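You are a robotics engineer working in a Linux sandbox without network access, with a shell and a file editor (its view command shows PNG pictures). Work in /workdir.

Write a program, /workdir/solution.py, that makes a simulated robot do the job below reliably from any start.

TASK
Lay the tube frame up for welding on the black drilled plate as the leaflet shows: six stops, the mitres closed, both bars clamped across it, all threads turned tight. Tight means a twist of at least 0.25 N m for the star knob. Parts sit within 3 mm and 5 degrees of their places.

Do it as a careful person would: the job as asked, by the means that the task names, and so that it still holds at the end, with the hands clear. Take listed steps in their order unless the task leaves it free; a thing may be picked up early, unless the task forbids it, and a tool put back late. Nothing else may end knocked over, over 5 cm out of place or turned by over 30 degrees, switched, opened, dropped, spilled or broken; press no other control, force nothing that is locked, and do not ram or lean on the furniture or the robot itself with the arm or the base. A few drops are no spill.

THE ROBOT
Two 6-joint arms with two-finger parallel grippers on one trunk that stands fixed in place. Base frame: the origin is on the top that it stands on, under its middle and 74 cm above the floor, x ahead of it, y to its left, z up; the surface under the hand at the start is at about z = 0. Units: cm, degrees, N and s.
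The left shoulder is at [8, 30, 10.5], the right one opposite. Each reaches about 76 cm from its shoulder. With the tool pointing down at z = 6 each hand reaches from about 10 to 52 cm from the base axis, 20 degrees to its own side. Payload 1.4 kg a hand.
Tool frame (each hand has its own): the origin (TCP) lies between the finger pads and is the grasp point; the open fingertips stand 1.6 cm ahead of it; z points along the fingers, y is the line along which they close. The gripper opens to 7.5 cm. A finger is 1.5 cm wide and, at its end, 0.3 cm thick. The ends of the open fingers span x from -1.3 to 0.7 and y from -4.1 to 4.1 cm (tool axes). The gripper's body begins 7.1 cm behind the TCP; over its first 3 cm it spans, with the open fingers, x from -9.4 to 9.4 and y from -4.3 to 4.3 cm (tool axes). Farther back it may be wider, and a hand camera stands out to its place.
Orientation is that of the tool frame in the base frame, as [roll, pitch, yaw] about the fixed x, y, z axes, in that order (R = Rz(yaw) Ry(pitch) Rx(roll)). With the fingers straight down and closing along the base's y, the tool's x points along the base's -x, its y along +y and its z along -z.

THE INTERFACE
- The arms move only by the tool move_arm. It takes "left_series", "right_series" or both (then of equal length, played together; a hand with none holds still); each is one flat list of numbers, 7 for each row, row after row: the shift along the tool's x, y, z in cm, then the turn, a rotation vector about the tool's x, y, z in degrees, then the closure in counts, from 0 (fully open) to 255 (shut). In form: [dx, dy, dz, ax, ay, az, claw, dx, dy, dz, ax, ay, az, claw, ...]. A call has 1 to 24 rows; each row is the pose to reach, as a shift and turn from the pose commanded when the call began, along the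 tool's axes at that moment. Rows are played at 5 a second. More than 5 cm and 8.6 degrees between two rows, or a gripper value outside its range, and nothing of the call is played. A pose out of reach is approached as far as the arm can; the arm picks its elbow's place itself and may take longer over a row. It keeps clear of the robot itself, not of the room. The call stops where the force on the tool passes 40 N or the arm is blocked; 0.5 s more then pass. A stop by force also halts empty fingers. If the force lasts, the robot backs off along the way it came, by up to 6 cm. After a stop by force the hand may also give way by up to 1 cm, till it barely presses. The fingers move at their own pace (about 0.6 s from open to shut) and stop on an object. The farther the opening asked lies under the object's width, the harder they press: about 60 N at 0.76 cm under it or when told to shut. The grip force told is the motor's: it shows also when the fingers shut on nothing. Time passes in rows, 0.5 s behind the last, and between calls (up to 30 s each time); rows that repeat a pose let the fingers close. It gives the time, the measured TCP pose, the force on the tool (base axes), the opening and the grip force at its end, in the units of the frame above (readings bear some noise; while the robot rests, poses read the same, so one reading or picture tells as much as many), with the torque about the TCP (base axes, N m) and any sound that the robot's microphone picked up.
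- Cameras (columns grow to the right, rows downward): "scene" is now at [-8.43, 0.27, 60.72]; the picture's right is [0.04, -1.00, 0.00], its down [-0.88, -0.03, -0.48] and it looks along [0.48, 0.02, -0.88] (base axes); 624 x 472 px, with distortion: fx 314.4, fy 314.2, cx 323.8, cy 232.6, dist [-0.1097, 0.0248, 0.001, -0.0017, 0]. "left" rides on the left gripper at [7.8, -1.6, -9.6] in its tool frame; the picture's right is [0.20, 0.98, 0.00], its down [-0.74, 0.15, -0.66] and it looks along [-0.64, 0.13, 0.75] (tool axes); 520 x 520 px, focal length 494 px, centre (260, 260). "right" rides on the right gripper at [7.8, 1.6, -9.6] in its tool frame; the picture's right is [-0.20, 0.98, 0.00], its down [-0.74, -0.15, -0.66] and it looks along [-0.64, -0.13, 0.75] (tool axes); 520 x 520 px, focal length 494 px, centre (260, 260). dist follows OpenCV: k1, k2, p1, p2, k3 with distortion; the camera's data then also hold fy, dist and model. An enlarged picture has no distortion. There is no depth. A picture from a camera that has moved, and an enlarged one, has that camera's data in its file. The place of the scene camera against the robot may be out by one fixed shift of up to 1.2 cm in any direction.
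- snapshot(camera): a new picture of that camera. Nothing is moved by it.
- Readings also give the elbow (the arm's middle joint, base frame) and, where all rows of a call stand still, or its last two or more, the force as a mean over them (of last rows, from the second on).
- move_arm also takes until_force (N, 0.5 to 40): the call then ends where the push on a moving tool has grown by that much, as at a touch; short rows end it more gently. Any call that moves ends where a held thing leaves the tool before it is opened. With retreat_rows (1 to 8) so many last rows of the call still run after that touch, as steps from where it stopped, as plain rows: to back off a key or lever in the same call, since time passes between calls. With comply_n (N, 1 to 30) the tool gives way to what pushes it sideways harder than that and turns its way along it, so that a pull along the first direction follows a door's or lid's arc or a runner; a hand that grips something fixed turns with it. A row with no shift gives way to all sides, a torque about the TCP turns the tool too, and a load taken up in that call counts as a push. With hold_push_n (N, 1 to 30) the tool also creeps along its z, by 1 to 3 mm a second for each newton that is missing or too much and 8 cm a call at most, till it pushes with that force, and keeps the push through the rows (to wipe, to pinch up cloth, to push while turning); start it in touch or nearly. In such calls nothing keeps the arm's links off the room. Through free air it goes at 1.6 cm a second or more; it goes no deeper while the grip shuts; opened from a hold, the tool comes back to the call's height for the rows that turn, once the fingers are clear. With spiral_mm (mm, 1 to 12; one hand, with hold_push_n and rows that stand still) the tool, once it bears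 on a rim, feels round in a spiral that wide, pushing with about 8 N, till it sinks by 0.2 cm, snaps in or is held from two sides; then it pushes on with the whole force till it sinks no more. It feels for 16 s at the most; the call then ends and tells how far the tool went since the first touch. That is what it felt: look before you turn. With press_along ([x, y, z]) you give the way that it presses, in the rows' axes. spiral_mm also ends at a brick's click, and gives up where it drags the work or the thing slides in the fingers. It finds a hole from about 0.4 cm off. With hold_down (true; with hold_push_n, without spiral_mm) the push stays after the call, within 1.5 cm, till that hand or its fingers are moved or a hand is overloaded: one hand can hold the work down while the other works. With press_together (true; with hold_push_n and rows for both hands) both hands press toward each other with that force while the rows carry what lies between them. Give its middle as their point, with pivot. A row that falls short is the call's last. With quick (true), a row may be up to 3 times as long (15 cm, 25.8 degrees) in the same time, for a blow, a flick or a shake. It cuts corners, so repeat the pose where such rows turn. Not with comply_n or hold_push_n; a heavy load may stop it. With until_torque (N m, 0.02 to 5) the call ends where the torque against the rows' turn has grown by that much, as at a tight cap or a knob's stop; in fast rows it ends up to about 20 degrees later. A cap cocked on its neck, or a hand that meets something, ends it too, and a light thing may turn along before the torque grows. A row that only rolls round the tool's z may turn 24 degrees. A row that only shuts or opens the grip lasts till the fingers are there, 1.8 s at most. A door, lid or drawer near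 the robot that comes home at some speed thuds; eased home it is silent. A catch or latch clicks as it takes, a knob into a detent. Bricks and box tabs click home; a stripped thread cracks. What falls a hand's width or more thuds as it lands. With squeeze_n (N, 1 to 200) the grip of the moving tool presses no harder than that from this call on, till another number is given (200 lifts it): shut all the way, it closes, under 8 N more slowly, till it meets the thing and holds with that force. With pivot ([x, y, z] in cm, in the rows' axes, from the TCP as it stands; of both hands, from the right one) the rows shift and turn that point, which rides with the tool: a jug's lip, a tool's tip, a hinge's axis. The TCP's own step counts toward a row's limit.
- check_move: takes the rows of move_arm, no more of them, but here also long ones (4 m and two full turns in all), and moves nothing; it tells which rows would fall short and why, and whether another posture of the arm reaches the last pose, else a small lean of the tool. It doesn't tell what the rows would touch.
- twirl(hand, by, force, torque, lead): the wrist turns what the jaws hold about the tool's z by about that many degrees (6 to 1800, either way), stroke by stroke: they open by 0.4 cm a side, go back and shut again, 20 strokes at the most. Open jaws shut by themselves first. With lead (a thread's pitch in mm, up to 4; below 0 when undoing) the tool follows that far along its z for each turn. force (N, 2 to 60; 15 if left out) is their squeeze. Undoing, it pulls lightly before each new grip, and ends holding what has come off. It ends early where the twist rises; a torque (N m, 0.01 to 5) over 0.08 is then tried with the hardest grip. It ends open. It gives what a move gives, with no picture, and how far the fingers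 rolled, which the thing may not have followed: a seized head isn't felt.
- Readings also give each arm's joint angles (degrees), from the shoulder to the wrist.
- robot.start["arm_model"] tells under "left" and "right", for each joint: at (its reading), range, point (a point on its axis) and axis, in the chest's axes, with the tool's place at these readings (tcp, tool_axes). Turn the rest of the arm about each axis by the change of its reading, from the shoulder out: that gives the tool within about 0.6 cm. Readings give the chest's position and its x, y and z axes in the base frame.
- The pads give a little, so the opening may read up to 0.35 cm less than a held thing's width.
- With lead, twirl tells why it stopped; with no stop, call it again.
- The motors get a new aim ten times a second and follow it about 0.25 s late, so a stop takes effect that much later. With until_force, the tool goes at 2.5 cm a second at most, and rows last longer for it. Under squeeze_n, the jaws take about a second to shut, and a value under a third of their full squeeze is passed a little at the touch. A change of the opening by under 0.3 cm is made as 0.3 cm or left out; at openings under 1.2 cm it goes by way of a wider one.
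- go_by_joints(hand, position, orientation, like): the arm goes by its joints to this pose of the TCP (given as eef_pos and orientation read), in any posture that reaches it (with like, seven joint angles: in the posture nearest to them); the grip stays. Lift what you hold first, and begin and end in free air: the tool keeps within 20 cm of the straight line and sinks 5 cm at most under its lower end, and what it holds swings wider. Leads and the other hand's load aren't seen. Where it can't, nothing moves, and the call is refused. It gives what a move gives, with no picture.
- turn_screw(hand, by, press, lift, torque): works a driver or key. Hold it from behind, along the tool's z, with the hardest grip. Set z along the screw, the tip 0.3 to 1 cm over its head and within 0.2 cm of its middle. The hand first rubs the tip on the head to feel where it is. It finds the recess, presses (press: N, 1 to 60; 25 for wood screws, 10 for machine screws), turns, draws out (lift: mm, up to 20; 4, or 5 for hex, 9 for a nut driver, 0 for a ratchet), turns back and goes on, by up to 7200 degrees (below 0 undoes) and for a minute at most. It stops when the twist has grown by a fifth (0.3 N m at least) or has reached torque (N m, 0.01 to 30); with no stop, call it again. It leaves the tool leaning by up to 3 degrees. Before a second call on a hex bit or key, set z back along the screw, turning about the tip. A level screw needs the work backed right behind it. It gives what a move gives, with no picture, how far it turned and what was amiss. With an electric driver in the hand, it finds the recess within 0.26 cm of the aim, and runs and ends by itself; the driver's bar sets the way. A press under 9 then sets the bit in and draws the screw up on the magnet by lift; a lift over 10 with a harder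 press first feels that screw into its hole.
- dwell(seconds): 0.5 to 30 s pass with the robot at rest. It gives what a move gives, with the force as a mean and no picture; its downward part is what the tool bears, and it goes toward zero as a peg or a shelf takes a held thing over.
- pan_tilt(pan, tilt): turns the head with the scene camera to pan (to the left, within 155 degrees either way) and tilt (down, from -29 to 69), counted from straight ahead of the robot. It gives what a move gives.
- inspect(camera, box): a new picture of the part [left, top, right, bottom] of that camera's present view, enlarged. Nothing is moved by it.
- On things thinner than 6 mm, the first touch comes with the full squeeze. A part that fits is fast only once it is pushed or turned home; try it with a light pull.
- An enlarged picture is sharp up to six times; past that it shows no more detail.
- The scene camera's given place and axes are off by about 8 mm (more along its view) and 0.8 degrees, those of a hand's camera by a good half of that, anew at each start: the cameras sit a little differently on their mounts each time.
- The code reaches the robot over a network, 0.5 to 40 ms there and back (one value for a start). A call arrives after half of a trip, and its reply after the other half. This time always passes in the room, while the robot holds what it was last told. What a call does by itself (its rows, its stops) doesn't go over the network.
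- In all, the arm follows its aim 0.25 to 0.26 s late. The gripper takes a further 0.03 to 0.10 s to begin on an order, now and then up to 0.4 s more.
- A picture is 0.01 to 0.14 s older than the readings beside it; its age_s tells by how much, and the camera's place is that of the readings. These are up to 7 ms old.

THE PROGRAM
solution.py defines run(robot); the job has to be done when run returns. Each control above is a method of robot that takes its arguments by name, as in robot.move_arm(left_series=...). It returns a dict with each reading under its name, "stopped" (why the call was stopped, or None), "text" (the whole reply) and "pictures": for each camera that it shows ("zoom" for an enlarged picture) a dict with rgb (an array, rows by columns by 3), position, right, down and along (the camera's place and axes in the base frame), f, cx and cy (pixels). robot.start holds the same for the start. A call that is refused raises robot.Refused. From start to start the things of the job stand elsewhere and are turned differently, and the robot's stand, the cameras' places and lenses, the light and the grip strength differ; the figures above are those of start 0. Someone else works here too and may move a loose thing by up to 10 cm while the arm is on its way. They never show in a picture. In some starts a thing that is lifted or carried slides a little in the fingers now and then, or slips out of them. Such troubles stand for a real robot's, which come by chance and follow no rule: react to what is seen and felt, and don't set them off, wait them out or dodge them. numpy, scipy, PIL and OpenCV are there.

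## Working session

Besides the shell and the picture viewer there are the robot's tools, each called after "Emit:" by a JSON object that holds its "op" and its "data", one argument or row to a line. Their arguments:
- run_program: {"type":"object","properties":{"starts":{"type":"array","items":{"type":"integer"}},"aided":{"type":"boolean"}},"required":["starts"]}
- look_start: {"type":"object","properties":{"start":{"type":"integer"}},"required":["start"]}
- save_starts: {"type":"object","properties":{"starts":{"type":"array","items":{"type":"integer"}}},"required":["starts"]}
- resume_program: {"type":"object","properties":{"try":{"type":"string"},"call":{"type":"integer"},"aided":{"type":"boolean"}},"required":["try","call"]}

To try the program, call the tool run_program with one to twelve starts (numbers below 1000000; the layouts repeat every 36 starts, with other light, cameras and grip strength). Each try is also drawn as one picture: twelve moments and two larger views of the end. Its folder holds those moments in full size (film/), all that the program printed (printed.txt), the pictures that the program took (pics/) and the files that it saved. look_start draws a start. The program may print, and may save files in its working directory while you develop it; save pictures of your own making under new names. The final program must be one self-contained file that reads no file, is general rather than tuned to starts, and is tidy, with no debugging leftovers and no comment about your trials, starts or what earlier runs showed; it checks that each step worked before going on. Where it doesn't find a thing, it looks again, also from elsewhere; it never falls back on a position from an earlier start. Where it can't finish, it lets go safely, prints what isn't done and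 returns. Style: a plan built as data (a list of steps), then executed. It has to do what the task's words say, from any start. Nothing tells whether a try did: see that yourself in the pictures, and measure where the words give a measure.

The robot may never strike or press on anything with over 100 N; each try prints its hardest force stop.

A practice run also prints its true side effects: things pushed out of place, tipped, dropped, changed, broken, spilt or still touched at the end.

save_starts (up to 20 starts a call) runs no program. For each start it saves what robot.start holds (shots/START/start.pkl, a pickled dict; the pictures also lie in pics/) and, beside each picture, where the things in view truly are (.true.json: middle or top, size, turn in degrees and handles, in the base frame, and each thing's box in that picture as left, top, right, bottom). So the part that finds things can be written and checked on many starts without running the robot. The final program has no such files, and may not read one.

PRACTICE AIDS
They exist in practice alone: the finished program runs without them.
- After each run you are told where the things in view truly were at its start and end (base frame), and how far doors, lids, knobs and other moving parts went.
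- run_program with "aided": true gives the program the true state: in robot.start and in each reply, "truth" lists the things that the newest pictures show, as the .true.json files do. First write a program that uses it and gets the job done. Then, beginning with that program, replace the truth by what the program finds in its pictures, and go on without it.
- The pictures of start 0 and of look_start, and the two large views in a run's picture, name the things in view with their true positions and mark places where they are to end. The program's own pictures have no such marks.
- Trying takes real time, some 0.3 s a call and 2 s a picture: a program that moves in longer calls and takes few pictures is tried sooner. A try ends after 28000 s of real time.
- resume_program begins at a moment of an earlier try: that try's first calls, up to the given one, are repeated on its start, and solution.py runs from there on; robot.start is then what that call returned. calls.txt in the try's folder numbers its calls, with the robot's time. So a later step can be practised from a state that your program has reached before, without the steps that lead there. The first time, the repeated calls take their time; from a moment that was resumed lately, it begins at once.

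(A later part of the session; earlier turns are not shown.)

```bash
cd /workdir/dev; ls; wc -l parts/*; cat build.sh; cat expA.py; cat expB.py; cat harness.py
```

```text
b
body.py
build.sh
cal1.py
cal2.py
cal3.py
cal4.py
cal5.py
cal6.py
ck.py
crop.py
ed.py
exp1.py
exp10.py
exp11.py
exp12.py
exp2.py
exp3.py
exp4.py
exp5.py
exp6.py
exp7.py
exp8.py
exp9.py
expA.py
expB.py
expK.py
expS.py
exph.py
fb.py
harness.py
keep.py
kin0.py
lib.py
mock.py
mont.py
pano.py
parts
parts_bak1
parts_bak2
parts_bak3
plan2.py
plansim.py
plantest.py
survlib.py
tr.py
util.py
vw.py
why.py
why2.py
   289 parts/a_geom.py
   152 parts/b_view.py
   131 parts/c_plate.py
   213 parts/d_shapes.py
   161 parts/e_find.py
   330 parts/f_arm.py
   194 parts/g_room.py
   275 parts/h_grips.py
   520 parts/i_skills.py
   222 parts/j_plan.py
  2487 total
#!/bin/bash
# usage: build.sh [experiment file]
cd /workdir/dev; cat parts/*.py $@ > ../solution.py; python3 -c "import ast;ast.parse(open('/workdir/solution.py').read())"; wc -l ../solution.py

MOST_SETBACKS=8
def _lens(b):
    trace('winding',[[len(winding_tools(b,a,s)) for a in b.arms.values()] for s in STUDS])
PLAN[13]=Step('skip',_lens)
_run=run
def run(robot): guarded(_run,Proxy(robot))
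MOST_SETBACKS=4
def main(robot):
    b=restore(robot,'/workdir/runs/021_start0/ck_451.pkl')
    b.tight=set(); b.phantoms=[]; b.carry=None
    for a in b.arms.values(): a.adrift=False
    survey(b)
    print([s.aim for s in execute(b,8)]); stand_down(b)
def run(robot): guarded(main,robot)

import pickle,time,os,io,sys
np.set_printoptions(precision=2,suppress=True,linewidth=170)
CALLS=[0]; T0=time.time(); TIMES={}; LAGS=[]
class Proxy:
    def __init__(s,robot,n=0): s.robot=robot; s.n=n; s.start=robot.start; s.Refused=robot.Refused; s.truth=None
    def __getattr__(s,name):
        f=getattr(s.robot,name)
        def call(**kw):
            t=time.time(); r=f(**kw); s.n+=1; CALLS[0]=s.n; e=TIMES.setdefault(name,[0,0.,0]); e[0]+=1; e[1]+=time.time()-t; e[2]+=len(kw.get('left_series') or kw.get('right_series') or [])//7
            if name not in ('snapshot','inspect'):
                odd=[l for l in r.get('text','').split('\n') if not l.startswith(('t:','left_','right_','chest','head','left joints','right joints','truth'))]
                if odd: trace('TEXT',name,str(odd)[:400])
            if r.get('truth'): s.truth=r['truth']
            return r
        return call
def _objs(robot):
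    d={k:v for k,v in globals().items() if isinstance(v,(Kind,type)) and getattr(v,'__module__',None) in (Kind.__module__,)}; d['robot']=robot; return d
def checkpoint(b,name=''):
    objs={id(v):k for k,v in _objs(b.robot).items()}
    class P(pickle.Pickler):
        def persistent_id(s,o): return objs.get(id(o))
    P(open(f'ck_{b.robot.n}.pkl','wb')).dump(b)
    with open('cks.txt','a') as f: f.write(f'{b.robot.n} {name} {time.time()-T0:.0f}s cpu {time.process_time():.0f} {[(k[:4],v[0],round(v[1]),v[2]) for k,v in TIMES.items()]}\n')
    pickle.dump(LAGS,open('lags.pkl','wb'))
def restore(robot,path):
    CALLS[0]=int(path.split('_')[-1][:-4])
    robot=Proxy(robot,int(path.split('_')[-1][:-4])); objs=_objs(robot)
    class U(pickle.Unpickler):
        def persistent_load(s,k): return objs[k]
    return U(open(path,'rb')).load()
def _overlay(part,v,size=300):
    s=v.scale_at(part.middle); h=min(max(part.kind.size)*0.62+0.8,v.width/2/s); z=size/(2*h*s); c=v.project(part.middle)
    if 2*h*s>=v.width-1: c=np.array([v.width,v.height])/2
    M=np.array([[z,0,size/2-z*c[0]],[0,z,size/2-z*c[1]]]); im=cv2.warpAffine(v.rgb,M,(size,size),flags=cv2.INTER_CUBIC); im=(255*(im/255)**0.8).astype(np.uint8)
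    for p in visible_edges(part,v)[1]*z+M[:,2]: cv2.circle(im,(int(p[0]*16),int(p[1]*16)),10,(0,255,0),-1,cv2.LINE_AA,4)
    return im
_N=[0]
def trace(tag,*a):
    out=[];part=None
    for x in a:
        if isinstance(x,Part): part=x; out.append(f'{x.kind.name[:6]} m{x.merit:.2f} s{x.support:.2f} c{x.colour:.2f} v{x.seen:.2f}')
        elif isinstance(x,View):
            _N[0]+=1; os.makedirs('tr',exist_ok=True); im=_overlay(part,x); cv2.putText(im,f'{_N[0]} {tag}',(3,14),0,0.5,(255,255,0),1); cv2.imwrite(f'tr/{_N[0]:03d}.jpg',im[...,::-1]); out.append(f'#{_N[0]}')
        elif isinstance(x,(float,np.floating)): out.append(f'{x:.2f}')
        else: out.append(str(x))
    with open('trace.txt','a') as f: f.write(' '.join([f'[{CALLS[0]}]',tag]+out)+'\n')

_play=Arm.play
def _logged(s,orders,**k):
    q0=s.q; r=_play(s,orders,**k); LAGS.append(dict(side=s.side,orders=np.array(orders),q0=q0,q=s.q,way=s.way.copy(),load=s.load,trim=s.trim.copy(),by=[sys._getframe(k).f_code.co_name for k in (2,3)])); return r
Arm.play=_logged

def guarded(f,*a):
    try: return f(*a)
    finally: pickle.dump(LAGS,open('lags.pkl','wb')); print(f'{time.time()-T0:.0f}s cpu {time.process_time():.0f}',[(k[:4],v[0],round(v[1]),v[2]) for k,v in TIMES.items()])
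def _vget(s): return {k:v for k,v in s.__dict__.items() if k not in ('colour','grey','shade')}
View.__getstate__=_vget
_stock=Bench.take_stock
def _stock2(s,view):
    _stock(s,view); t=getattr(s.robot,'truth',None); _N[0]+=1; os.makedirs('tr',exist_ok=True); im=view.rgb.copy()
    for p in s.parts():
        for x in visible_edges(p,view)[1]: cv2.circle(im,(int(x[0]),int(x[1])),1,(0,255,0) if p in s.loose else (0,255,255),-1)
    cv2.imwrite(f'tr/pano{_N[0]:03d}.jpg',im[...,::-1]); trace('pano',_N[0])
    if t: trace('truth',[(x['name'][:6],*x['centre'],x['yaw'],x.get('tilt')) for x in t if 'leaf' not in x['name']])
Bench.take_stock=_stock2
```

```bash
cd /workdir/dev; cat parts/a_geom.py parts/f_arm.py parts/g_room.py
```

```text
import math
from dataclasses import dataclass
from functools import cached_property, lru_cache, partial, reduce

import cv2
import numpy as np
from scipy.optimize import linear_sum_assignment
from scipy.sparse.csgraph import dijkstra
from scipy.spatial import ConvexHull
from scipy.spatial.transform import Rotation

# ---------------------------------------------------------------- geometry

X, Y, Z = np.eye(3)


def norm(vector):
    return float(np.linalg.norm(vector))


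def unit(vector):
    return vector / (np.linalg.norm(vector, axis=-1, keepdims=True) + 1e-12)


def wrap(angle, period=360.0):
    return (angle + period / 2) % period - period / 2


def heading(vector):
    return np.degrees(np.arctan2(vector[..., 1], vector[..., 0]))


def angle_between(first, second):
    return np.degrees(np.arccos(np.clip((unit(first) * unit(second)).sum(-1), -1, 1)))


def turn(vector):
    """Rotation matrix of a rotation vector in degrees."""
    return cv2.Rodrigues(np.radians(np.asarray(vector, float)))[0]


def turn_vector(matrix):
    vectors = Rotation.from_matrix(matrix[..., :3, :3].reshape(-1, 3, 3)).as_rotvec()
    return np.degrees(vectors).reshape(matrix.shape[:-2] + (3,))


def turn_onto(first, second):
    """Shortest rotation that takes one direction onto another."""
    axis = np.cross(first, second)
    return turn(unit(axis if norm(axis) > 1e-9 else np.cross(first, (0.6, 0.8, 0))) * angle_between(first, second))


def pose(position=(0, 0, 0), rotation=None):
    result = np.eye(4)
    result[:3, 3] = position
    if rotation is not None:
        result[:3, :3] = rotation
    return result


def hinge(axis, angles, position=(0, 0, 0)):
    """Poses that are turned about x, y or z (axis 0, 1 or 2) by each of the angles."""
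    angles = np.radians(angles)
    result = np.tile(pose(position), angles.shape + (1, 1))
    a, b = (axis + 1) % 3, (axis + 2) % 3
    result[..., a, a] = result[..., b, b] = np.cos(angles)
    result[..., b, a] = np.sin(angles)
    result[..., a, b] = -np.sin(angles)
    return result


def flat_pose(x, y, z, yaw):
    return hinge(2, yaw, (x, y, z))


def inverse(frame):
    return np.linalg.inv(frame)


def apply(frame, points):
    return np.asarray(points, float) @ frame[:3, :3].T + frame[:3, 3]


def nudge(step):
    """Small motion from three shifts (cm) and three turns (degrees)."""
    return pose(step[:3], turn(step[3:6]))


def nudge_about(pivot, step):
    return pivot @ nudge(step) @ inverse(pivot)


def step_of(motion):
    return np.concatenate([motion[..., :3, 3], turn_vector(motion)], -1)


def shifted(frame, shift):
    return pose(shift) @ frame


def between(first, second, share):
    return first @ nudge(step_of(inverse(first) @ second) * share)


def gap(first, second):
    """Distance (cm) and angle (degrees) between two poses."""
    step = step_of(inverse(first) @ second)
    return norm(step[:3]), norm(step[3:])


def ring(radius, z, count):
    angles = np.arange(count) * 2 * np.pi / count
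    return np.stack([radius * np.cos(angles), radius * np.sin(angles), np.full(count, float(z))], 1)


def solve(residual, start, spread, scale, rounds=6):
    """Robust Gauss-Newton fit of parameters that are believed within spread of zero; also gives their certainty."""
    value, spread = np.array(start, float), np.asarray(spread, float)
    for _ in range(rounds):
        error = residual(value)
        slope = np.stack([(residual(value + 1e-3 * axis) - error) / 1e-3 for axis in np.eye(len(value))], 1)
        weight = 1 / (scale ** 2 + error ** 2) / (1 + (error / (3 * scale)) ** 2)
        certainty = slope.T @ (slope * weight[:, None]) + np.diag(spread ** -2.0)
        step = np.linalg.solve(certainty, slope.T @ (weight * error) + value / spread ** 2)
        value -= step
        if np.abs(step).max() < 1e-3:
            break
    return value, certainty


# ---------------------------------------------------------------- solids
# A solid is convex and is kept as its outward planes; a slab is given by its eight corners.


def slab(xs, ys, zs, top_xs=None, top_ys=None):
    """Corners of a box, whose face at the second z may have other spans."""
    spans = ((xs, ys), (top_xs or xs, top_ys or ys))
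    return np.array([[[(x, y, z) for x in span[0]] for y in span[1]] for z, span in zip(zs, spans)], float)


def skin_of(corners, spacing):
    """Points all over a slab's faces."""
    counts = [math.ceil(np.linalg.norm(np.diff(corners, axis=k), axis=3).max() / spacing) + 1 for k in range(3)]
    shares = [np.stack([1 - share, share], 1) for share in (np.linspace(0, 1, count) for count in counts)]
    outer = np.ones(counts, bool)
    outer[1:-1, 1:-1, 1:-1] = False
    return np.einsum("ia,jb,kc,abcd->ijkd", *shares, corners)[outer]


def solid(corners):
    return np.unique(ConvexHull(np.reshape(corners, (-1, 3))).equations.round(5), axis=0)


def post(radius, low, high):
    return solid([ring(radius * 1.035, z, 12) for z in (low, high)])


def moved(planes, frame):
    return planes @ inverse(frame)


def distance_to(solids, points):
    """Distance of each point from the nearest solid, negative inside; a little short near corners and far off."""
    flat = np.reshape(points, (-1, 3)).T.astype(np.float32)
    nearest = np.full(flat.shape[1], 99.0, np.float32)
    for planes in solids:
        planes = planes.astype(np.float32)
        few = planes if len(planes) < 10 else planes[[*planes[:, :3].argmax(0), *planes[:, :3].argmin(0)]]
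        distance = (few[:, :3] @ flat + few[:, 3:]).max(0)
        if few is not planes:
            close = distance < np.minimum(nearest, 5)
            distance[close] = (planes[:, :3] @ flat[:, close] + planes[:, 3:]).max(0)
        nearest = np.minimum(nearest, distance)
    return nearest.reshape(np.shape(points)[:-1])


def in_batches(function, rows, size):
    """The function's results for all the rows, worked out for so many at a time to spare memory."""
    return np.concatenate([function(rows[first:first + size]) for first in range(0, len(rows), size)])


def screened(solids, points, eye, margin):
    """Which points lie behind a solid, grown by margin, as seen from the eye."""
    hidden, columns = np.zeros(len(points), bool), np.vstack([np.transpose(points), np.ones(len(points))])
    for planes in solids:
        start, end = planes @ columns - margin, planes[:, :3] @ eye + planes[:, 3] - margin
        near = np.flatnonzero((start[end > 0] <= 0).all(0))
        if len(near):
            rate = end[:, None] - start[:, near]
            cross = -start[:, near] / np.where(np.abs(rate) < 1e-9, 1e-9, rate)
            first, last = np.where(rate <= -1e-9, cross, 0).max(0), np.where(rate > -1e-9, cross, 1).min(0)
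            hidden[near] |= first.clip(0) < last.clip(None, 1)
    return hidden


# ---------------------------------------------------------------- kinematics
# Joints: pan, shoulder, elbow, wrist, swing, roll, counted alike on both arms.

SIDES = {"left": 1, "right": -1}
ARM_FOOT = np.array([6.0, 30.0, 0.0])
SHOULDER = np.array([2.0, 0.0, 10.5])
UPPER_ARM = np.array([0.0, 0.0, 26.4])
FOREARM = np.array([24.5, 0.0, 6.0])
WRIST = np.array([0.0, 0.0, -7.4])
HAND = np.array([-4.4, 0.0, -16.63])
FINGERS_DOWN = np.diag([-1.0, 1.0, -1.0])
JOINT_AXES = (2, 1, 1, 1, 0, 2)
JOINT_ZERO = (0, 0, 90, 90, 0, 0)
JOINT_LOW = np.array([-148.0, -88.0, 20.0, -88.0, -88.0, -118.0])
JOINT_HIGH = np.array([148.0, 118.0, 175.0, 88.0, 88.0, 118.0])
LINK_MASSES = [(1, 1.47, (0, 0, 13)), (2, 0.98, (12, 0, 5)), (3, 0.47, (0, 0, -5)), (4, 0.4, (0, 0, 0)),
               (5, 0.8, (0.5, 0, -5))]
LINK_SLABS = [slab((-4, 5), (-4, 4), (0, 13.5)),
              slab((-3.5, 3.5), (-3.5, 3.5), (-3, 29.5), None, (-5, 5)),
              slab((-3.5, 27), (-3.7, 3.7), (2, 9.5)),
              slab((-3.5, 9.5), (-3.5, 3.5), (-11, 3.5), (-3.5, 4))]
GRAVITY = -9.81 * Z
FINGER_TIP = 1.6
FULL_OPENING = 7.5


def arm_foot(side):
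    return ARM_FOOT * (1, SIDES[side], 1)


def links(side, q):
    """Frames of the six joints and of the tool."""
    frames = [np.eye(4)]
    for k, offset in enumerate((arm_foot(side), SHOULDER, UPPER_ARM, FOREARM, WRIST, 0 * Z)):
        frames.append(frames[-1] @ hinge(JOINT_AXES[k], np.asarray(q)[..., k] - JOINT_ZERO[k], offset))
    return frames[1:] + [frames[-1] @ pose(HAND, FINGERS_DOWN)]


def forward(side, q):
    return links(side, q)[-1]


def joints_for(side, tool):
    """Joint angles for tool poses, elbow up; not a number where the arm is too short."""
    hand = tool @ inverse(pose(HAND, FINGERS_DOWN))
    centre = hand[..., :3, 3] - arm_foot(side)
    pan = heading(centre)
    local = hinge(2, -pan) @ hand
    pitch = np.arctan2(local[..., 0, 2], local[..., 2, 2])
    swing = -np.arcsin(np.clip(local[..., 1, 2], -1, 1))
    roll = np.arctan2(local[..., 1, 0], local[..., 1, 1])
    out = np.hypot(centre[..., 0], centre[..., 1]) - WRIST[2] * np.sin(pitch) - SHOULDER[0]
    up = centre[..., 2] - WRIST[2] * np.cos(pitch) - SHOULDER[2]
    upper, fore = norm(UPPER_ARM), norm(FOREARM)
    cosine = (out * out + up * up - upper * upper - fore * fore) / (2 * upper * fore)
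    bend = np.arccos(np.where(np.abs(cosine) > 1, np.nan, cosine))
    shoulder = np.arctan2(out, up) - np.arctan2(fore * np.sin(bend), upper + fore * cosine)
    elbow = bend + math.atan2(FOREARM[2], FOREARM[0])
    return np.degrees(np.stack([np.radians(pan), shoulder, elbow, pitch + np.pi - shoulder - elbow, swing, roll], -1))


def joint_room(q):
    """Degrees left to the nearest joint limit."""
    return np.nan_to_num(np.minimum(q - JOINT_LOW, JOINT_HIGH - q).min(-1), nan=-90.0)


def torques_of(frames, link, centre, force):
    """Torques (N m) that a force on a point of one link puts on the joints."""
    point = (frames[link][..., :3, :3] @ np.asarray(centre, float)[..., None])[..., 0] + frames[link][..., :3, 3]
    return np.stack([(np.cross(point - frame[..., :3, 3], force) * frame[..., :3, axis]).sum(-1) * (k <= link) / 100
                     for k, (frame, axis) in enumerate(zip(frames, JOINT_AXES))], -1)


def joint_loads(side, q, load):
    """Torques from the arm's weight and from a load: a point in the tool frame and the force on it."""
    frames = links(side, q)
    return (sum(torques_of(frames, link, centre, mass * GRAVITY) for link, mass, centre in LINK_MASSES)
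            + torques_of(frames, 6, load[..., :3], load[..., 3:]))


def tool_pose(position, yaw, lean=0.0):
    """Fingers down, the hand camera looking toward yaw, the fingertips leaning that way."""
    return pose(position, turn(Z * yaw) @ turn(Y * -lean) @ FINGERS_DOWN)


def hand_slabs(opening):
    """The two fingers, the rails, the motor and the camera, in the tool frame."""
    inner = opening / 2
    rails = max(4.3, inner + 2.4)
    return [slab((-0.5, 0.7), (s * inner, s * (inner + 0.35)), (FINGER_TIP, -4.3),
                 (-9.4, 0.7), (s * inner, s * (inner + 2.0))) for s in (-1, 1)] + [
        slab((-9.4, 0.7), (-rails, rails), (-8.5, -4.3)),
        slab((-7.4, -1.4), (-3, 3), (-20, -8.5)),
        slab((-1.4, 9.6), (-3, 3), (-12.6, -9.2))]


# ---------------------------------------------------------------- an arm
# The readings come from the motors. Where the tool truly is follows from them by a model with these errors: the
# foot's pose (6), the joints' zeros (6), the camera's seat (6), the joints' give under load (6) and their play (6).

ERROR_SPREAD = np.array([1.2, 1.2, 1, 0.7, 0.7, 1, 0.01, 0.7, 0.9, 2, 2, 2.5, 0.3, 0.3, 0.6, 0.35, 0.35, 0.35,
                         0.01, 0.03, 0.06, 0.1, 0.15, 0.01, 0.04, 0.02, 0.02, 0.02, 0.03, 0.03])
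GIVE = np.array([0, 0.06, 0.18, 0.3, 0.5, 0])
PLAY = np.array([0.13, 0.03, 0.02, 0.02, 0.05, 0.05])
FRICTION = np.array([0.17, 0.65, 0.5, 0.42, 0.35, 0.33])
SOFTNESS = np.array([0.72, 0.72, 0.72, 5.7, 5.7, 5.7])
NO_LOAD = np.zeros(6)
RUN_UP = 1.2
PARKED = np.array([146.0, 40.0, 30.0, 60.0, 0.0, 0.0])
CAMERA_AXES = np.array([(0.2025, 0.979, 0), (-0.738, 0.153, -0.657), (-0.6435, 0.133, 0.754)]).T
LINK_SKINS = [skin_of(corners, 2.5) for corners in LINK_SLABS]
LINK_SKINS[1] = LINK_SKINS[1][LINK_SKINS[1][:, 2] > 12]


class Setback(Exception):
    """A step has not worked out this time."""


class Barred(Setback):
    """The robot would not let the hand go where it was meant to; nothing has been touched."""


def camera_seat(side):
    mirror = np.array([1, SIDES[side], 1])
    axes = CAMERA_AXES * mirror[:, None] * (SIDES[side], 1, 1)
    return pose((7.8, -1.6, -9.6) * mirror, Rotation.from_matrix(axes).as_matrix())


@lru_cache(None)
def hand_skin(opening, spacing):
    slabs = hand_slabs(opening)
    return np.vstack([skin_of(corners, spacing if k < 2 else 2.0) for k, corners in enumerate(slabs)])


def carried(frames, points):
    """The points as each of the frames carries them."""
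    return points @ np.swapaxes(frames[..., :3, :3], -1, -2) + frames[..., None, :3, 3]


class Arm:
    """Moves one arm by poses in the plate's frame; held is the part in its fingers, placed in the tool frame."""

    def __init__(self, robot, side, base):
        self.robot, self.side, self.base = robot, side, base
        self.errors, self.certainty = np.zeros(len(ERROR_SPREAD)), np.diag(ERROR_SPREAD ** -2.0)
        self.sightings = []
        self.way, self.trim, self.push = np.zeros(6), np.zeros(6), np.zeros(3)
        self.held, self.claw, self.aim, self.adrift = None, 0, None, False
        self.note(robot.start)

    def note(self, reply):
        """Takes the joint angles that agree best with a reply's rounded angles and its pose."""
        self.reply, sign = reply, SIDES[self.side]
        self.opening = reply[self.side + "_opening"]
        pan, shoulder, _, elbow, wrist, swing, roll = reply[self.side + "_joint angles"]
        told = np.array([-sign * pan, shoulder, elbow, wrist, sign * (swing - 90), sign * roll])
        rotation = Rotation.from_euler("xyz", reply[self.side + "_orientation"], degrees=True).as_matrix()
        back = inverse(pose(reply[self.side + "_eef_pos"], rotation))
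        misses = step_of(back @ forward(self.side, told + np.eye(7, 6, -1) * 0.01)) / np.repeat([0.012, 0.045], 3)
        slope = (misses[1:] - misses[0]).T / 0.01
        self.q = told - np.linalg.solve(slope.T @ slope + np.eye(6) / 0.035 ** 2, slope.T @ misses[0])
        return reply

    @property
    def load(self):
        """The held part's middle, and its weight together with what the room pushes back."""
        centre, mass = (self.held.middle, self.held.kind.mass) if self.held else (0 * Z, 0.0)
        return np.append(centre, mass * GRAVITY - self.push @ self.base[:3, :3])

    @property
    def posture(self):
        """The readings without the play that the joints have taken up."""
        return self.q - (PLAY + self.errors[24:]) * self.way

    def foot(self, errors):
        return self.base @ nudge_about(pose(arm_foot(self.side)), errors)

    def bend(self, q, way, load, errors):
        """What the joints truly stand beyond their readings."""
< truncated lines 375-535 >
....line([mark, *onward], stride) if onward else [])])

    def allows(self, path):
        """Whether the robot's guard against meeting itself lets the arm go to the end of a path."""
        if self.aim is None:
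            self.rejoin()
        rows = np.column_stack([step_of(inverse(self.aim) @ forward(self.side, path)), np.full(len(path), self.claw)])
        return "would meet" not in self.robot.check_move(**{self.side + "_series": rows.ravel().tolist()})["text"]

    def take_up(self, goal):
        """Notes by how much the joints have missed a pose in free air, for the next moves at this place."""
        self.trim += np.clip(0.7 * (self.joints_at(goal) - self.posture), -0.8, 0.8)

    def relax(self):
        """Tells the joints to be where they are, so that the hand presses on nothing."""
        self.push = np.zeros(3)
        self.play([self.q] * 2)

    def set_fingers(self, opening, rows=4, **options):
        self.claw = round(255 * (1 - opening / FULL_OPENING))
        self.send(np.zeros((rows, 6)), **options)

    # ------------------------------------------------------------ finding a way

    def clearances(self, path, solids, opening=None):
        """For each posture, its distance from each of the solids and from the arm's own foot and upper arm."""
        if len(path) > 60:
            return in_batches(lambda postures: self.clearances(postures, solids, opening), path, 60)
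        frames = self.true_links(path)
        skin = hand_skin(round(opening or self.opening, 1), 1.2)
        if self.held:
            skin = np.vstack([skin, apply(self.held.frame, self.held.kind.skin)])
        hand = carried(frames[-1], skin)
        points = np.concatenate([hand] + [carried(frames[k], LINK_SKINS[k]) for k in (1, 2, 3)], 1)
        own = [distance_to([solid(LINK_SLABS[k])], (hand - frames[k][:, None, :3, 3]) @ frames[k][:, :3, :3]) for k in (0, 1)]
        return np.stack([distance_to([planes], points).min(1) for planes in solids] + [far.min(1) for far in own], 1)

    def find_way(self, goal, solids, margin):
        """Postures that lead to the goal; near either end the margin narrows to the room there is."""
        ends = np.array([self.q, goal])
        room, tools = self.clearances(ends, solids), forward(self.side, ends)

        def free(path):
            steps = step_of(inverse(tools)[:, None] @ forward(self.side, path))
            away = np.linalg.norm(steps[..., :3], axis=2) + 0.1 * np.linalg.norm(steps[..., 3:], axis=2)
            needed = np.minimum(margin, (room[:, None] - 0.3 + 0.12 * away[..., None]).min(0))
            return (self.clearances(path, solids) > needed).all(1)

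        def passable(first, second):
            count = 3 + int(np.abs((second - first) * JOINT_WEIGHTS).sum() / 3)
            path = np.linspace(first, second, count)[1:-1]
            return free(path[::4]).all() and free(path).all()

        if passable(*ends):
            return [goal]
        dice = np.random.default_rng(0)
        for count in (60, 400):
            nodes = np.vstack([ends + (0, -rise, -rise * fold, 0, 0, 0) for rise in (8, 18, 32) for fold in (-0.7, 0, 0.7)]
                              + [(pan, *posture, 0, roll) for pan in ends[:, 0] for roll in ends[:, 5] for posture in TUCKS]
                              + [ends[0] + dice.random((count, 6)) * (goal - self.q) + dice.normal(0, 1, (count, 6)) * SCATTER])
            nodes = nodes[joint_room(nodes) > 0]
            nodes = np.vstack([ends, nodes[free(nodes)]])
            lengths = np.linalg.norm((nodes[:, None] - nodes) * JOINT_WEIGHTS, axis=2) + 6
            lengths[0, 1] = lengths[1, 0] = np.inf
            checked = set()
            for _ in range(2 * count):
                total, before = dijkstra(lengths, indices=1, return_predecessors=True)
                if np.isinf(total[0]):
                    break
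                route = [0]
                while route[-1] != 1:
                    route.append(before[route[-1]])
                for a, b in zip(route, route[1:]):
                    if (a, b) not in checked and not passable(nodes[a], nodes[b]):
                        lengths[a, b] = lengths[b, a] = np.inf
                        break
                    checked.add((a, b))
                else:
                    return nodes[route[1:]]
        raise Setback(f"no free way for the {self.side} arm")


JOINT_WEIGHTS = np.array([1, 1, 0.8, 0.5, 0.5, 0.3])
SCATTER = np.array([15, 22, 22, 22, 15, 25])
TUCKS = [(-20, 105, 60), (-40, 110, 70), (-10, 75, 70), (10, 55, 70), (-30, 70, 80), (-45, 130, 80)]


# ---------------------------------------------------------------- the bench

TABLE = np.array([[0, 0, 1.0, 0]])
CLUTTER = np.array([[0, 0, 1.0, -5.5]])
WALL = np.array([[-1.0, 0, 0, 42]])
WIDE_DOUBT = np.array([2.0, 2.0, 1.5, 3.0, 3.0, 3.0])
FINE_DOUBT = np.array([0.3, 0.3, 0.3, 0.5, 0.5, 0.5])
SEARCH_GRID = level_grid(ZONE_LOW, ZONE_HIGH, 1.5, 1 / 3).reshape(-1, 3)
SEARCH_GRID[on_plate(SEARCH_GRID), 2] += PLATE_TOP


class Head:
    """The scene camera; fix takes its told poses into the plate's frame."""

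    def __init__(self, robot):
        self.robot = robot
        self.wide = View(robot.start["pictures"]["scene"])
        self.fix = inverse(rough_plate(self.wide)[0])

    def enlarged(self, box):
        view = View(self.robot.inspect(camera="scene", box=[int(edge) for edge in box])["pictures"]["zoom"])
        view.frame = self.fix @ view.told
        return view

    def zoom(self, point, reach):
        """An enlarged picture of what lies within reach of a point."""
        self.wide.frame = self.fix @ self.wide.told
        size = np.array([self.wide.width, self.wide.height])
        half = size / 2 * np.clip(2.2 * reach * self.wide.scale_at(point) / self.wide.height, 1 / 6, 1)
        middle = np.clip(self.wide.project(point), half, size - half)
        return self.enlarged([*middle - half, *middle + half])

    def panorama(self):
        width, height = self.wide.width, self.wide.height
        tiles = [self.enlarged([left, top, left + width // 3, top + height // 3])
                 for top in np.linspace(0.06, 0.66, 3) * height for left in np.linspace(0, width * 2 // 3, 4)]
        view = stitch(self.wide, tiles, 3)
        view.frame = self.fix @ view.told
        return view

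    def register(self, view, doubt):
        if fit_holes(view, PLATE_TOP * Z, doubt) < 8:
            return False
        self.fix = view.frame @ inverse(view.told)
        return True


class Bench:
    """What is known of the work place, all in the plate's frame."""

    def __init__(self, robot):
        self.robot = robot
        self.head = Head(robot)
        self.loose, self.placed, self.tight = [], {}, set()
        self.failures, self.phantoms, self.carry = [], [], None
        self.dice = np.random.default_rng(0)
        view = self.head.panorama()
        if not self.head.register(view, WIDE_DOUBT):
            raise Setback("the drilled plate is not to be seen")
        self.base = base_from(view)
        self.arms = {side: Arm(robot, side, self.base) for side in SIDES}
        self.fixtures = plate_solids() + stand_solids(self.base) + [find_leaflet(view)]
        self.take_stock(view)

    def parts(self):
        return self.loose + list(self.placed.values())

    def solids(self, without=()):
        return self.fixtures + [planes for part in self.parts() if part not in without for planes in part.solids]

    def arm_solids(self, without=None):
        return [planes for arm in self.arms.values() if arm is not without for planes in arm.solids()]

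    def parked_solids(self, without=None):
        return [planes for arm in self.arms.values() if arm is not without for planes in arm.solids(arm.parked)]

    def tall_solids(self, arm):
        """The leaflet, the head's stand and the other arm when it is parked."""
        return self.fixtures[:-4:-1] + self.parked_solids(arm)

    def screens(self):
        """What hides parts that lie loose; nothing is looked for behind the table's edge."""
        return self.fixtures + self.arm_solids() + [moved(solid(slab((-60, -4.5), (-120, 120), (-1, 6))), self.base)]

    def empty_holes(self):
        return HOLES[distance_to([planes for part in self.parts() for planes in part.solids], HOLES + 0.3 * Z) > 0.7]

    def missing(self):
        """How many parts of each kind are not accounted for."""
        known = self.parts() + ([self.carry.part] if self.carry else [])
        counts = {kind: count - sum(part.kind is kind for part in known) for kind, count in (KIT | {BLOCK: 1}).items()}
        return {kind: count for kind, count in counts.items() if count > 0}

    def enrol(self, parts):
        """Adds the surest of these parts to the loose ones, as far as any are missing and there is room for them."""
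        def doubted(part):
            return any(part.kind is other.kind and norm(part.middle - other.middle) < 1 for other in self.phantoms)

        for part in sorted(parts, key=lambda part: 0.25 * doubted(part) - part.merit):
            if (part.kind in self.missing() and distance_to(self.screens(), part.middle) > 0
                    and not any(overlap(part, other) or overlap(other, part) for other in self.parts())):
                self.loose.append(part)

    def take_stock(self, view):
        """Brings the list of loose parts up to date with a wide view."""
        view.screens = self.screens()
        hidden = [part for part in self.loose if judge(Part(part.kind, part.frame), [view]).seen < 0.5
                  and part not in self.phantoms]
        self.loose, self.unseen = [], ~view.shows(SEARCH_GRID)
        for kinds in ((BLOCK, BAR), (LONG_TUBE, SHORT_TUBE, PIN, KNOB)):
            view.screens = self.screens() + [planes for part in self.parts() for planes in part.solids]
            found = find_parts(view, [kind for kind in kinds if kind in self.missing()], self.parts())
            self.enrol(found + [part for part in hidden if part.kind in kinds])
        trace("stock", [(part.kind.name[:6], *apply(inverse(self.base), part.middle).round(1).tolist(), round(part.tilt), round(float(part.merit), 2)) for part in self.loose],
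              {kind.name: count for kind, count in self.missing().items()})

    def travel(self, arm, goal, without=()):
        """Takes an arm to a posture, round all that is known and well over what may lie unseen."""
        solids = self.solids(without) + self.arm_solids(arm) + [TABLE, CLUTTER, WALL]
        for posture in arm.find_way(goal, solids, 2.0 if len(arm.sightings) > 3 else 4.5):
            arm.swing(posture)

    def use(self, arm):
        """Parks every arm but this one."""
        for other in self.arms.values():
            if other is not arm and not other.is_parked:
                self.travel(other, other.parked)

    def sight_plate(self, arm, doubt=FINE_DOUBT, without=()):
        """A picture from the hand whose camera is found from the holes; it also tells of the arm's errors."""
        view = arm.look(self.solids(without))
        anchor = view.on_level(np.array([view.width * 0.5, view.height * 0.6]), PLATE_TOP)
        anchor[:2] = np.clip(anchor[:2], -PLATE_HALF, PLATE_HALF)
        expected = view.frame
        view.holes = fit_holes(view, anchor, doubt, self.empty_holes(), doubt is WIDE_DOUBT)
        if view.holes >= (4 if doubt is WIDE_DOUBT else 2):
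            arm.learn(view, anchor)
        else:
            view.frame = expected
        return view

    def vantages(self, arm, middle, spans, distance):
        """Free postures from which the hand's camera looks at points within spans of a middle."""
        shares = self.dice.uniform(-1, 1, (6000, 6))
        aims = middle + np.column_stack([shares[:, :2] * spans, np.zeros(len(shares))])
        tools = hinge(2, heading(aims - apply(self.base, arm_foot(arm.side))) + 105 * shares[:, 2]) \
            @ hinge(1, -12 - 30 * shares[:, 3]) @ hinge(0, 25 * shares[:, 4]) @ pose(rotation=FINGERS_DOWN)
        sight = tools[:, :3, :3] @ (-0.5, 0, 0.87)
        tools[:, :3, 3] = aims - sight * (distance + 7 * shares[:, 5:]) - tools[:, :3, :3] @ (7.8, 0, -9.6)
        postures = arm.joints_at(tools)
        postures = postures[(joint_room(postures) > 3) & (sight[:, 2] < -0.45)][:400]
        return postures[arm.clearances(postures, self.solids() + [CLUTTER, WALL]).min(1) > 4.5]

    def search(self, kinds):
        """Looks for missing parts from the hands, first where the head cannot see."""
        free = distance_to(self.screens(), SEARCH_GRID) > 0.5
        points, weights, options = SEARCH_GRID[free], 1.0 + 20 * self.unseen[free], []
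        for arm in self.arms.values():
            for posture in self.vantages(arm, 0 * Z, (30, 55), 34)[:150]:
                camera = arm.camera_at(posture, 0, NO_LOAD, arm.errors)
                local = apply(inverse(camera), points)
                framed = (np.abs(local[:, 0]) < 0.45 * local[:, 2]) & (np.abs(local[:, 1] + 0.1 * local[:, 2]) < 0.35 * local[:, 2])
                column = moved(solid(LINK_SLABS[0]), arm.true_links(posture)[0])
                options.append((arm, posture, framed & (local[:, 2] < 55) & ~screened(self.fixtures + [column], points, camera[:3, 3], 0)))
        for _ in range(14):
            wanted = [kind for kind in self.missing() if kind in kinds]
            arm, posture, covered = max(options, key=lambda option: weights[option[2]].sum() * (1 if option[0].is_parked else 1.5))
            if not wanted or weights[covered].sum() < 8:
                break
            weights[covered] = 0
            self.use(arm)
            self.travel(arm, posture)
            view = arm.look(self.screens())
            self.enrol([part for part in find_parts(view, wanted, self.parts()) if part.seen > 0.4 and part.merit > 0.55])
            trace("search", arm.side, view.on_level(view.centre, 0), {kind.name: count for kind, count in self.missing().items()})

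    def calibrate(self, arm):
        """Looks at the plate from the postures that tell most about the arm's errors."""
        self.use(arm)
        postures = self.vantages(arm, PLATE_TOP * Z, (7, 12), 27)
        cameras = arm.camera_at(postures, 0, NO_LOAD, arm.errors)
        slopes = np.stack([step_of(inverse(cameras) @ arm.camera_at(postures, 0, NO_LOAD, arm.errors + 1e-3 * axis))
                           for axis in np.eye(len(arm.errors))], 2) / 1e-3 / np.repeat([0.04, 0.1], 3)[:, None]
        gains, unused = np.swapaxes(slopes, 1, 2) @ slopes, np.ones(len(postures), bool)
        for _ in range(min(16, len(postures))):
            choice = np.where(unused, np.linalg.slogdet(arm.certainty + gains)[1], -np.inf).argmax()
            unused[choice] = False
            self.travel(arm, postures[choice])
            self.sight_plate(arm, WIDE_DOUBT)
            if len(arm.sightings) >= 9 and np.sort(arm.misfits)[7] < 8:
                return
        raise Setback(f"the {arm.side} hand's camera does not find the plate")
```

```bash
cd /workdir/dev; sed -n 78,250p parts/f_arm.py
```

```text
        """The readings without the play that the joints have taken up."""
        return self.q - (PLAY + self.errors[24:]) * self.way

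    def foot(self, errors):
        return self.base @ nudge_about(pose(arm_foot(self.side)), errors)

    def bend(self, q, way, load, errors):
        """What the joints truly stand beyond their readings."""
        return errors[6:12] + (GIVE + errors[18:24]) * joint_loads(self.side, q, load) - (PLAY + errors[24:]) * way

    def true_links(self, q):
        return [self.foot(self.errors) @ frame
                for frame in links(self.side, q + self.bend(q, self.way, self.load, self.errors))]

    def camera_at(self, q, way, load, errors):
        tool = self.foot(errors) @ forward(self.side, q + self.bend(q, way, load, errors))
        return tool @ camera_seat(self.side) @ nudge(errors[12:18])

    @property
    def tool(self):
        return self.true_links(self.q)[-1]

    @property
    def camera(self):
        return self.camera_at(self.q, self.way, self.load, self.errors)

    def joints_at(self, tools):
        """The postures at which the tool stands in these poses."""
        true = joints_for(self.side, inverse(self.foot(self.errors)) @ tools)
        return true - self.bend(true - self.errors[6:12], 0, self.load, self.errors)

    def joints_near(self, tools):
        """The same, but where the reach ends the tool leans about its TCP as far as needed."""
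        postures = self.joints_at(tools)
        axes = np.cross(unit((tools[:, :3, 3] - apply(self.base, arm_foot(self.side))) * (1, 1, 0)), Z)
        for lean in (2, -2, 4, -4, 7, -7, 10, -10, 14, -14):
            short = np.flatnonzero(joint_room(postures) < 0.5)
            if len(short):
                leaned = tools[short]
                leaned[:, :3, :3] = Rotation.from_rotvec(axes[short] * math.radians(lean)).as_matrix() @ leaned[:, :3, :3]
                leaned = self.joints_at(leaned)
                better = joint_room(leaned) >= 0.5
                postures[short[better]] = leaned[better]
        return postures

    @property
    def parked(self):
        return PARKED * (SIDES[self.side], 1, 1, 1, 1, 1)

    @property
    def is_parked(self):
        return np.abs(self.q - self.parked).max() < 4

    def solids(self, q=None):
        frames = self.true_links(self.q if q is None else q)
        pieces = [(frames[-1], corners) for corners in hand_slabs(self.opening)] + list(zip(frames, LINK_SLABS))
        return [moved(solid(corners), frame) for frame, corners in pieces]

    def look(self, screens):
        view = View(self.robot.snapshot(camera=self.side)["pictures"][self.side])
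        view.frame = self.camera
        view.screens = screens + self.solids()[:2]
        return view

    def learn(self, view, anchor):
        """Fits the errors anew, with one more view whose camera has been found from the plate's holes."""
        doubt = inverse(view.certainty)[:6, :6] + np.diag(np.repeat([0.03, 0.07], 3) ** 2)
        self.sightings.append((self.q, self.way, self.load, pose(anchor), view.frame, np.linalg.cholesky(inverse(doubt)).T))
        q, way, load, pivot, frame, weight = (np.array(column) for column in zip(*self.sightings))
        back, ahead = inverse(pivot), inverse(frame) @ pivot

        def residual(errors):
            return np.einsum("nij,nj->ni", weight, step_of(back @ self.camera_at(q, way, load, errors) @ ahead)).ravel()

        for scale in (30, 5, 1) if len(q) < 12 else (1,):
            self.errors, self.certainty = solve(residual, self.errors, ERROR_SPREAD * scale ** 0.5, scale, 4)
        self.misfits = np.linalg.norm(residual(self.errors).reshape(-1, 6), axis=1)

    # ------------------------------------------------------------ moving

    def rejoin(self):
        """Makes the commanded pose known, which a call that ended by itself leaves open."""
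        self.aim = forward(self.side, self.q)
        angles = Rotation.from_matrix(self.aim[:3, :3]).as_euler("xyz", degrees=True)
        try:
            self.note(self.robot.go_by_joints(hand=self.side, position=self.aim[:3, 3].tolist(), orientation=angles.tolist(),
                                              like=list(self.reply[self.side + "_joint angles"])))
            self.adrift = False
        except self.robot.Refused:
            self.adrift = True

    def send(self, steps, **options):
        """Plays rows that are counted from the commanded pose; gives why they were cut short, if they were."""
        rows = np.column_stack([np.reshape(steps, (-1, 6)), np.full(len(steps), self.claw)])
        before = self.q
        reply = self.note(self.robot.move_arm(**{self.side + "_series": rows.ravel().tolist()}, **options))
        stopped = reply["stopped"] or "out of reach" in reply["text"] and "out of reach"
        if stopped:
            self.aim = None
            self.way = np.where(np.abs(self.q - before) > 0.1, np.sign(self.q - before), self.way)
        elif self.aim is not None:
            self.aim = self.aim @ nudge(rows[-1])
        return stopped

    def play(self, orders, **options):
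        """Commands these joint angles in turn; says whether it came to their end, which only until_torque may prevent."""
        if self.aim is None:
            self.rejoin()
        orders = np.vstack([joints_for(self.side, self.aim), np.clip(orders, JOINT_LOW - 1.5, JOINT_HIGH + 1.5)])
        tools = forward(self.side, orders)
        steps = np.linalg.norm(step_of(inverse(tools[:-1]) @ tools[1:]).reshape(-1, 2, 3), axis=2)
        counts = (steps / (4.4, 7.8) / (3 if options.get("quick") else 1)).max(1).astype(int) + 1
        orders = np.vstack([np.linspace(start, end, count + 1)[1:] for start, end, count in zip(orders, orders[1:], counts)])
        for chunk in np.split(orders, range(24, len(orders), 24)):
            if self.aim is None:
                self.rejoin()
            stopped = self.send(step_of(inverse(self.aim) @ forward(self.side, chunk)), **options)
            if stopped == "out of reach" and gap(*forward(self.side, np.array([self.q, chunk[-1]])))[0] < 1.5:
                continue
            if stopped and "torque" in stopped and "until_torque" in options:
                return False
            if stopped:
                raise Setback(f"the {self.side} arm was stopped: {stopped}")
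        return True

    def follow(self, path, **options):
        """Takes the joints along a path of postures, each led by its friction, its play and its sag under the load."""
        path, ways, last = np.array(path), [], self.posture
        for q in path:
            moving = np.abs(q - last) > 0.1
            self.way, last = np.where(moving, np.sign(q - last), self.way), np.where(moving, q, last)
            ways.append(self.way)
        sag = SOFTNESS * torques_of(links(self.side, path), 6, self.load[:3], self.load[3:])
        return self.play(path + self.trim - sag + (FRICTION + PLAY + self.errors[24:]) * ways, **options)

    def swing(self, goal):
        """Goes straight by the joints."""
        if self.adrift:
            self.rejoin()
        self.trim = np.zeros(6)
        fine = forward(self.side, np.linspace(self.q, goal, 41))
        steps = step_of(inverse(fine[:-1]) @ fine[1:]) / np.repeat([3.2, 6.5], 3)
        count = math.ceil(40 * np.linalg.norm(steps.reshape(-1, 3), axis=1).max())
        self.follow(np.linspace(self.posture, goal, max(count, 1) + 1)[1:])

    def line(self, poses, stride):
        """Postures along straight lines from the first of the poses through the others."""
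        tools = []
        for start, goal in zip(poses, poses[1:]):
            distance, angle = gap(start, goal)
            count = max(1, math.ceil(distance / stride), math.ceil(angle / 5))
            tools += [between(start, goal, (k + 1) / count) for k in range(count)]
        path = self.joints_near(np.array(tools))
        if joint_room(path).min() < -1:
            raise Setback(f"a pose is out of the {self.side} arm's reach")
        return path

    def slide(self, goal, stride=1.0):
        self.follow(self.line([self.tool, goal], stride))

    def stroke(self, mark, up=Z, onward=(), stride=0.4):
        """Comes down through the pose mark, and on through others, with every joint under way so that none sticks."""
        start = shifted(mark, RUN_UP * up)
        before, run_up = self.line([self.tool, start], 1.5), self.line([start, mark], 0.3)
        way = np.where(np.abs(run_up[-1] - run_up[-2]) > 0.03, np.sign(run_up[-1] - run_up[-2]), 1)
        aside = -way * np.maximum(0, 0.9 - way * (run_up[-1] - before[-1]))
        self.follow([*before + aside * np.linspace(0, 1, len(before) + 1)[1:, None], before[-1] + aside,
                     *run_up + aside * np.linspace(1, 0, len(run_up) + 1)[1:, None],
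                     *(self.line([mark, *onward], stride) if onward else [])])

    def allows(self, path):
        """Whether the robot's guard against meeting itself lets the arm go to the end of a path."""
        if self.aim is None:
```

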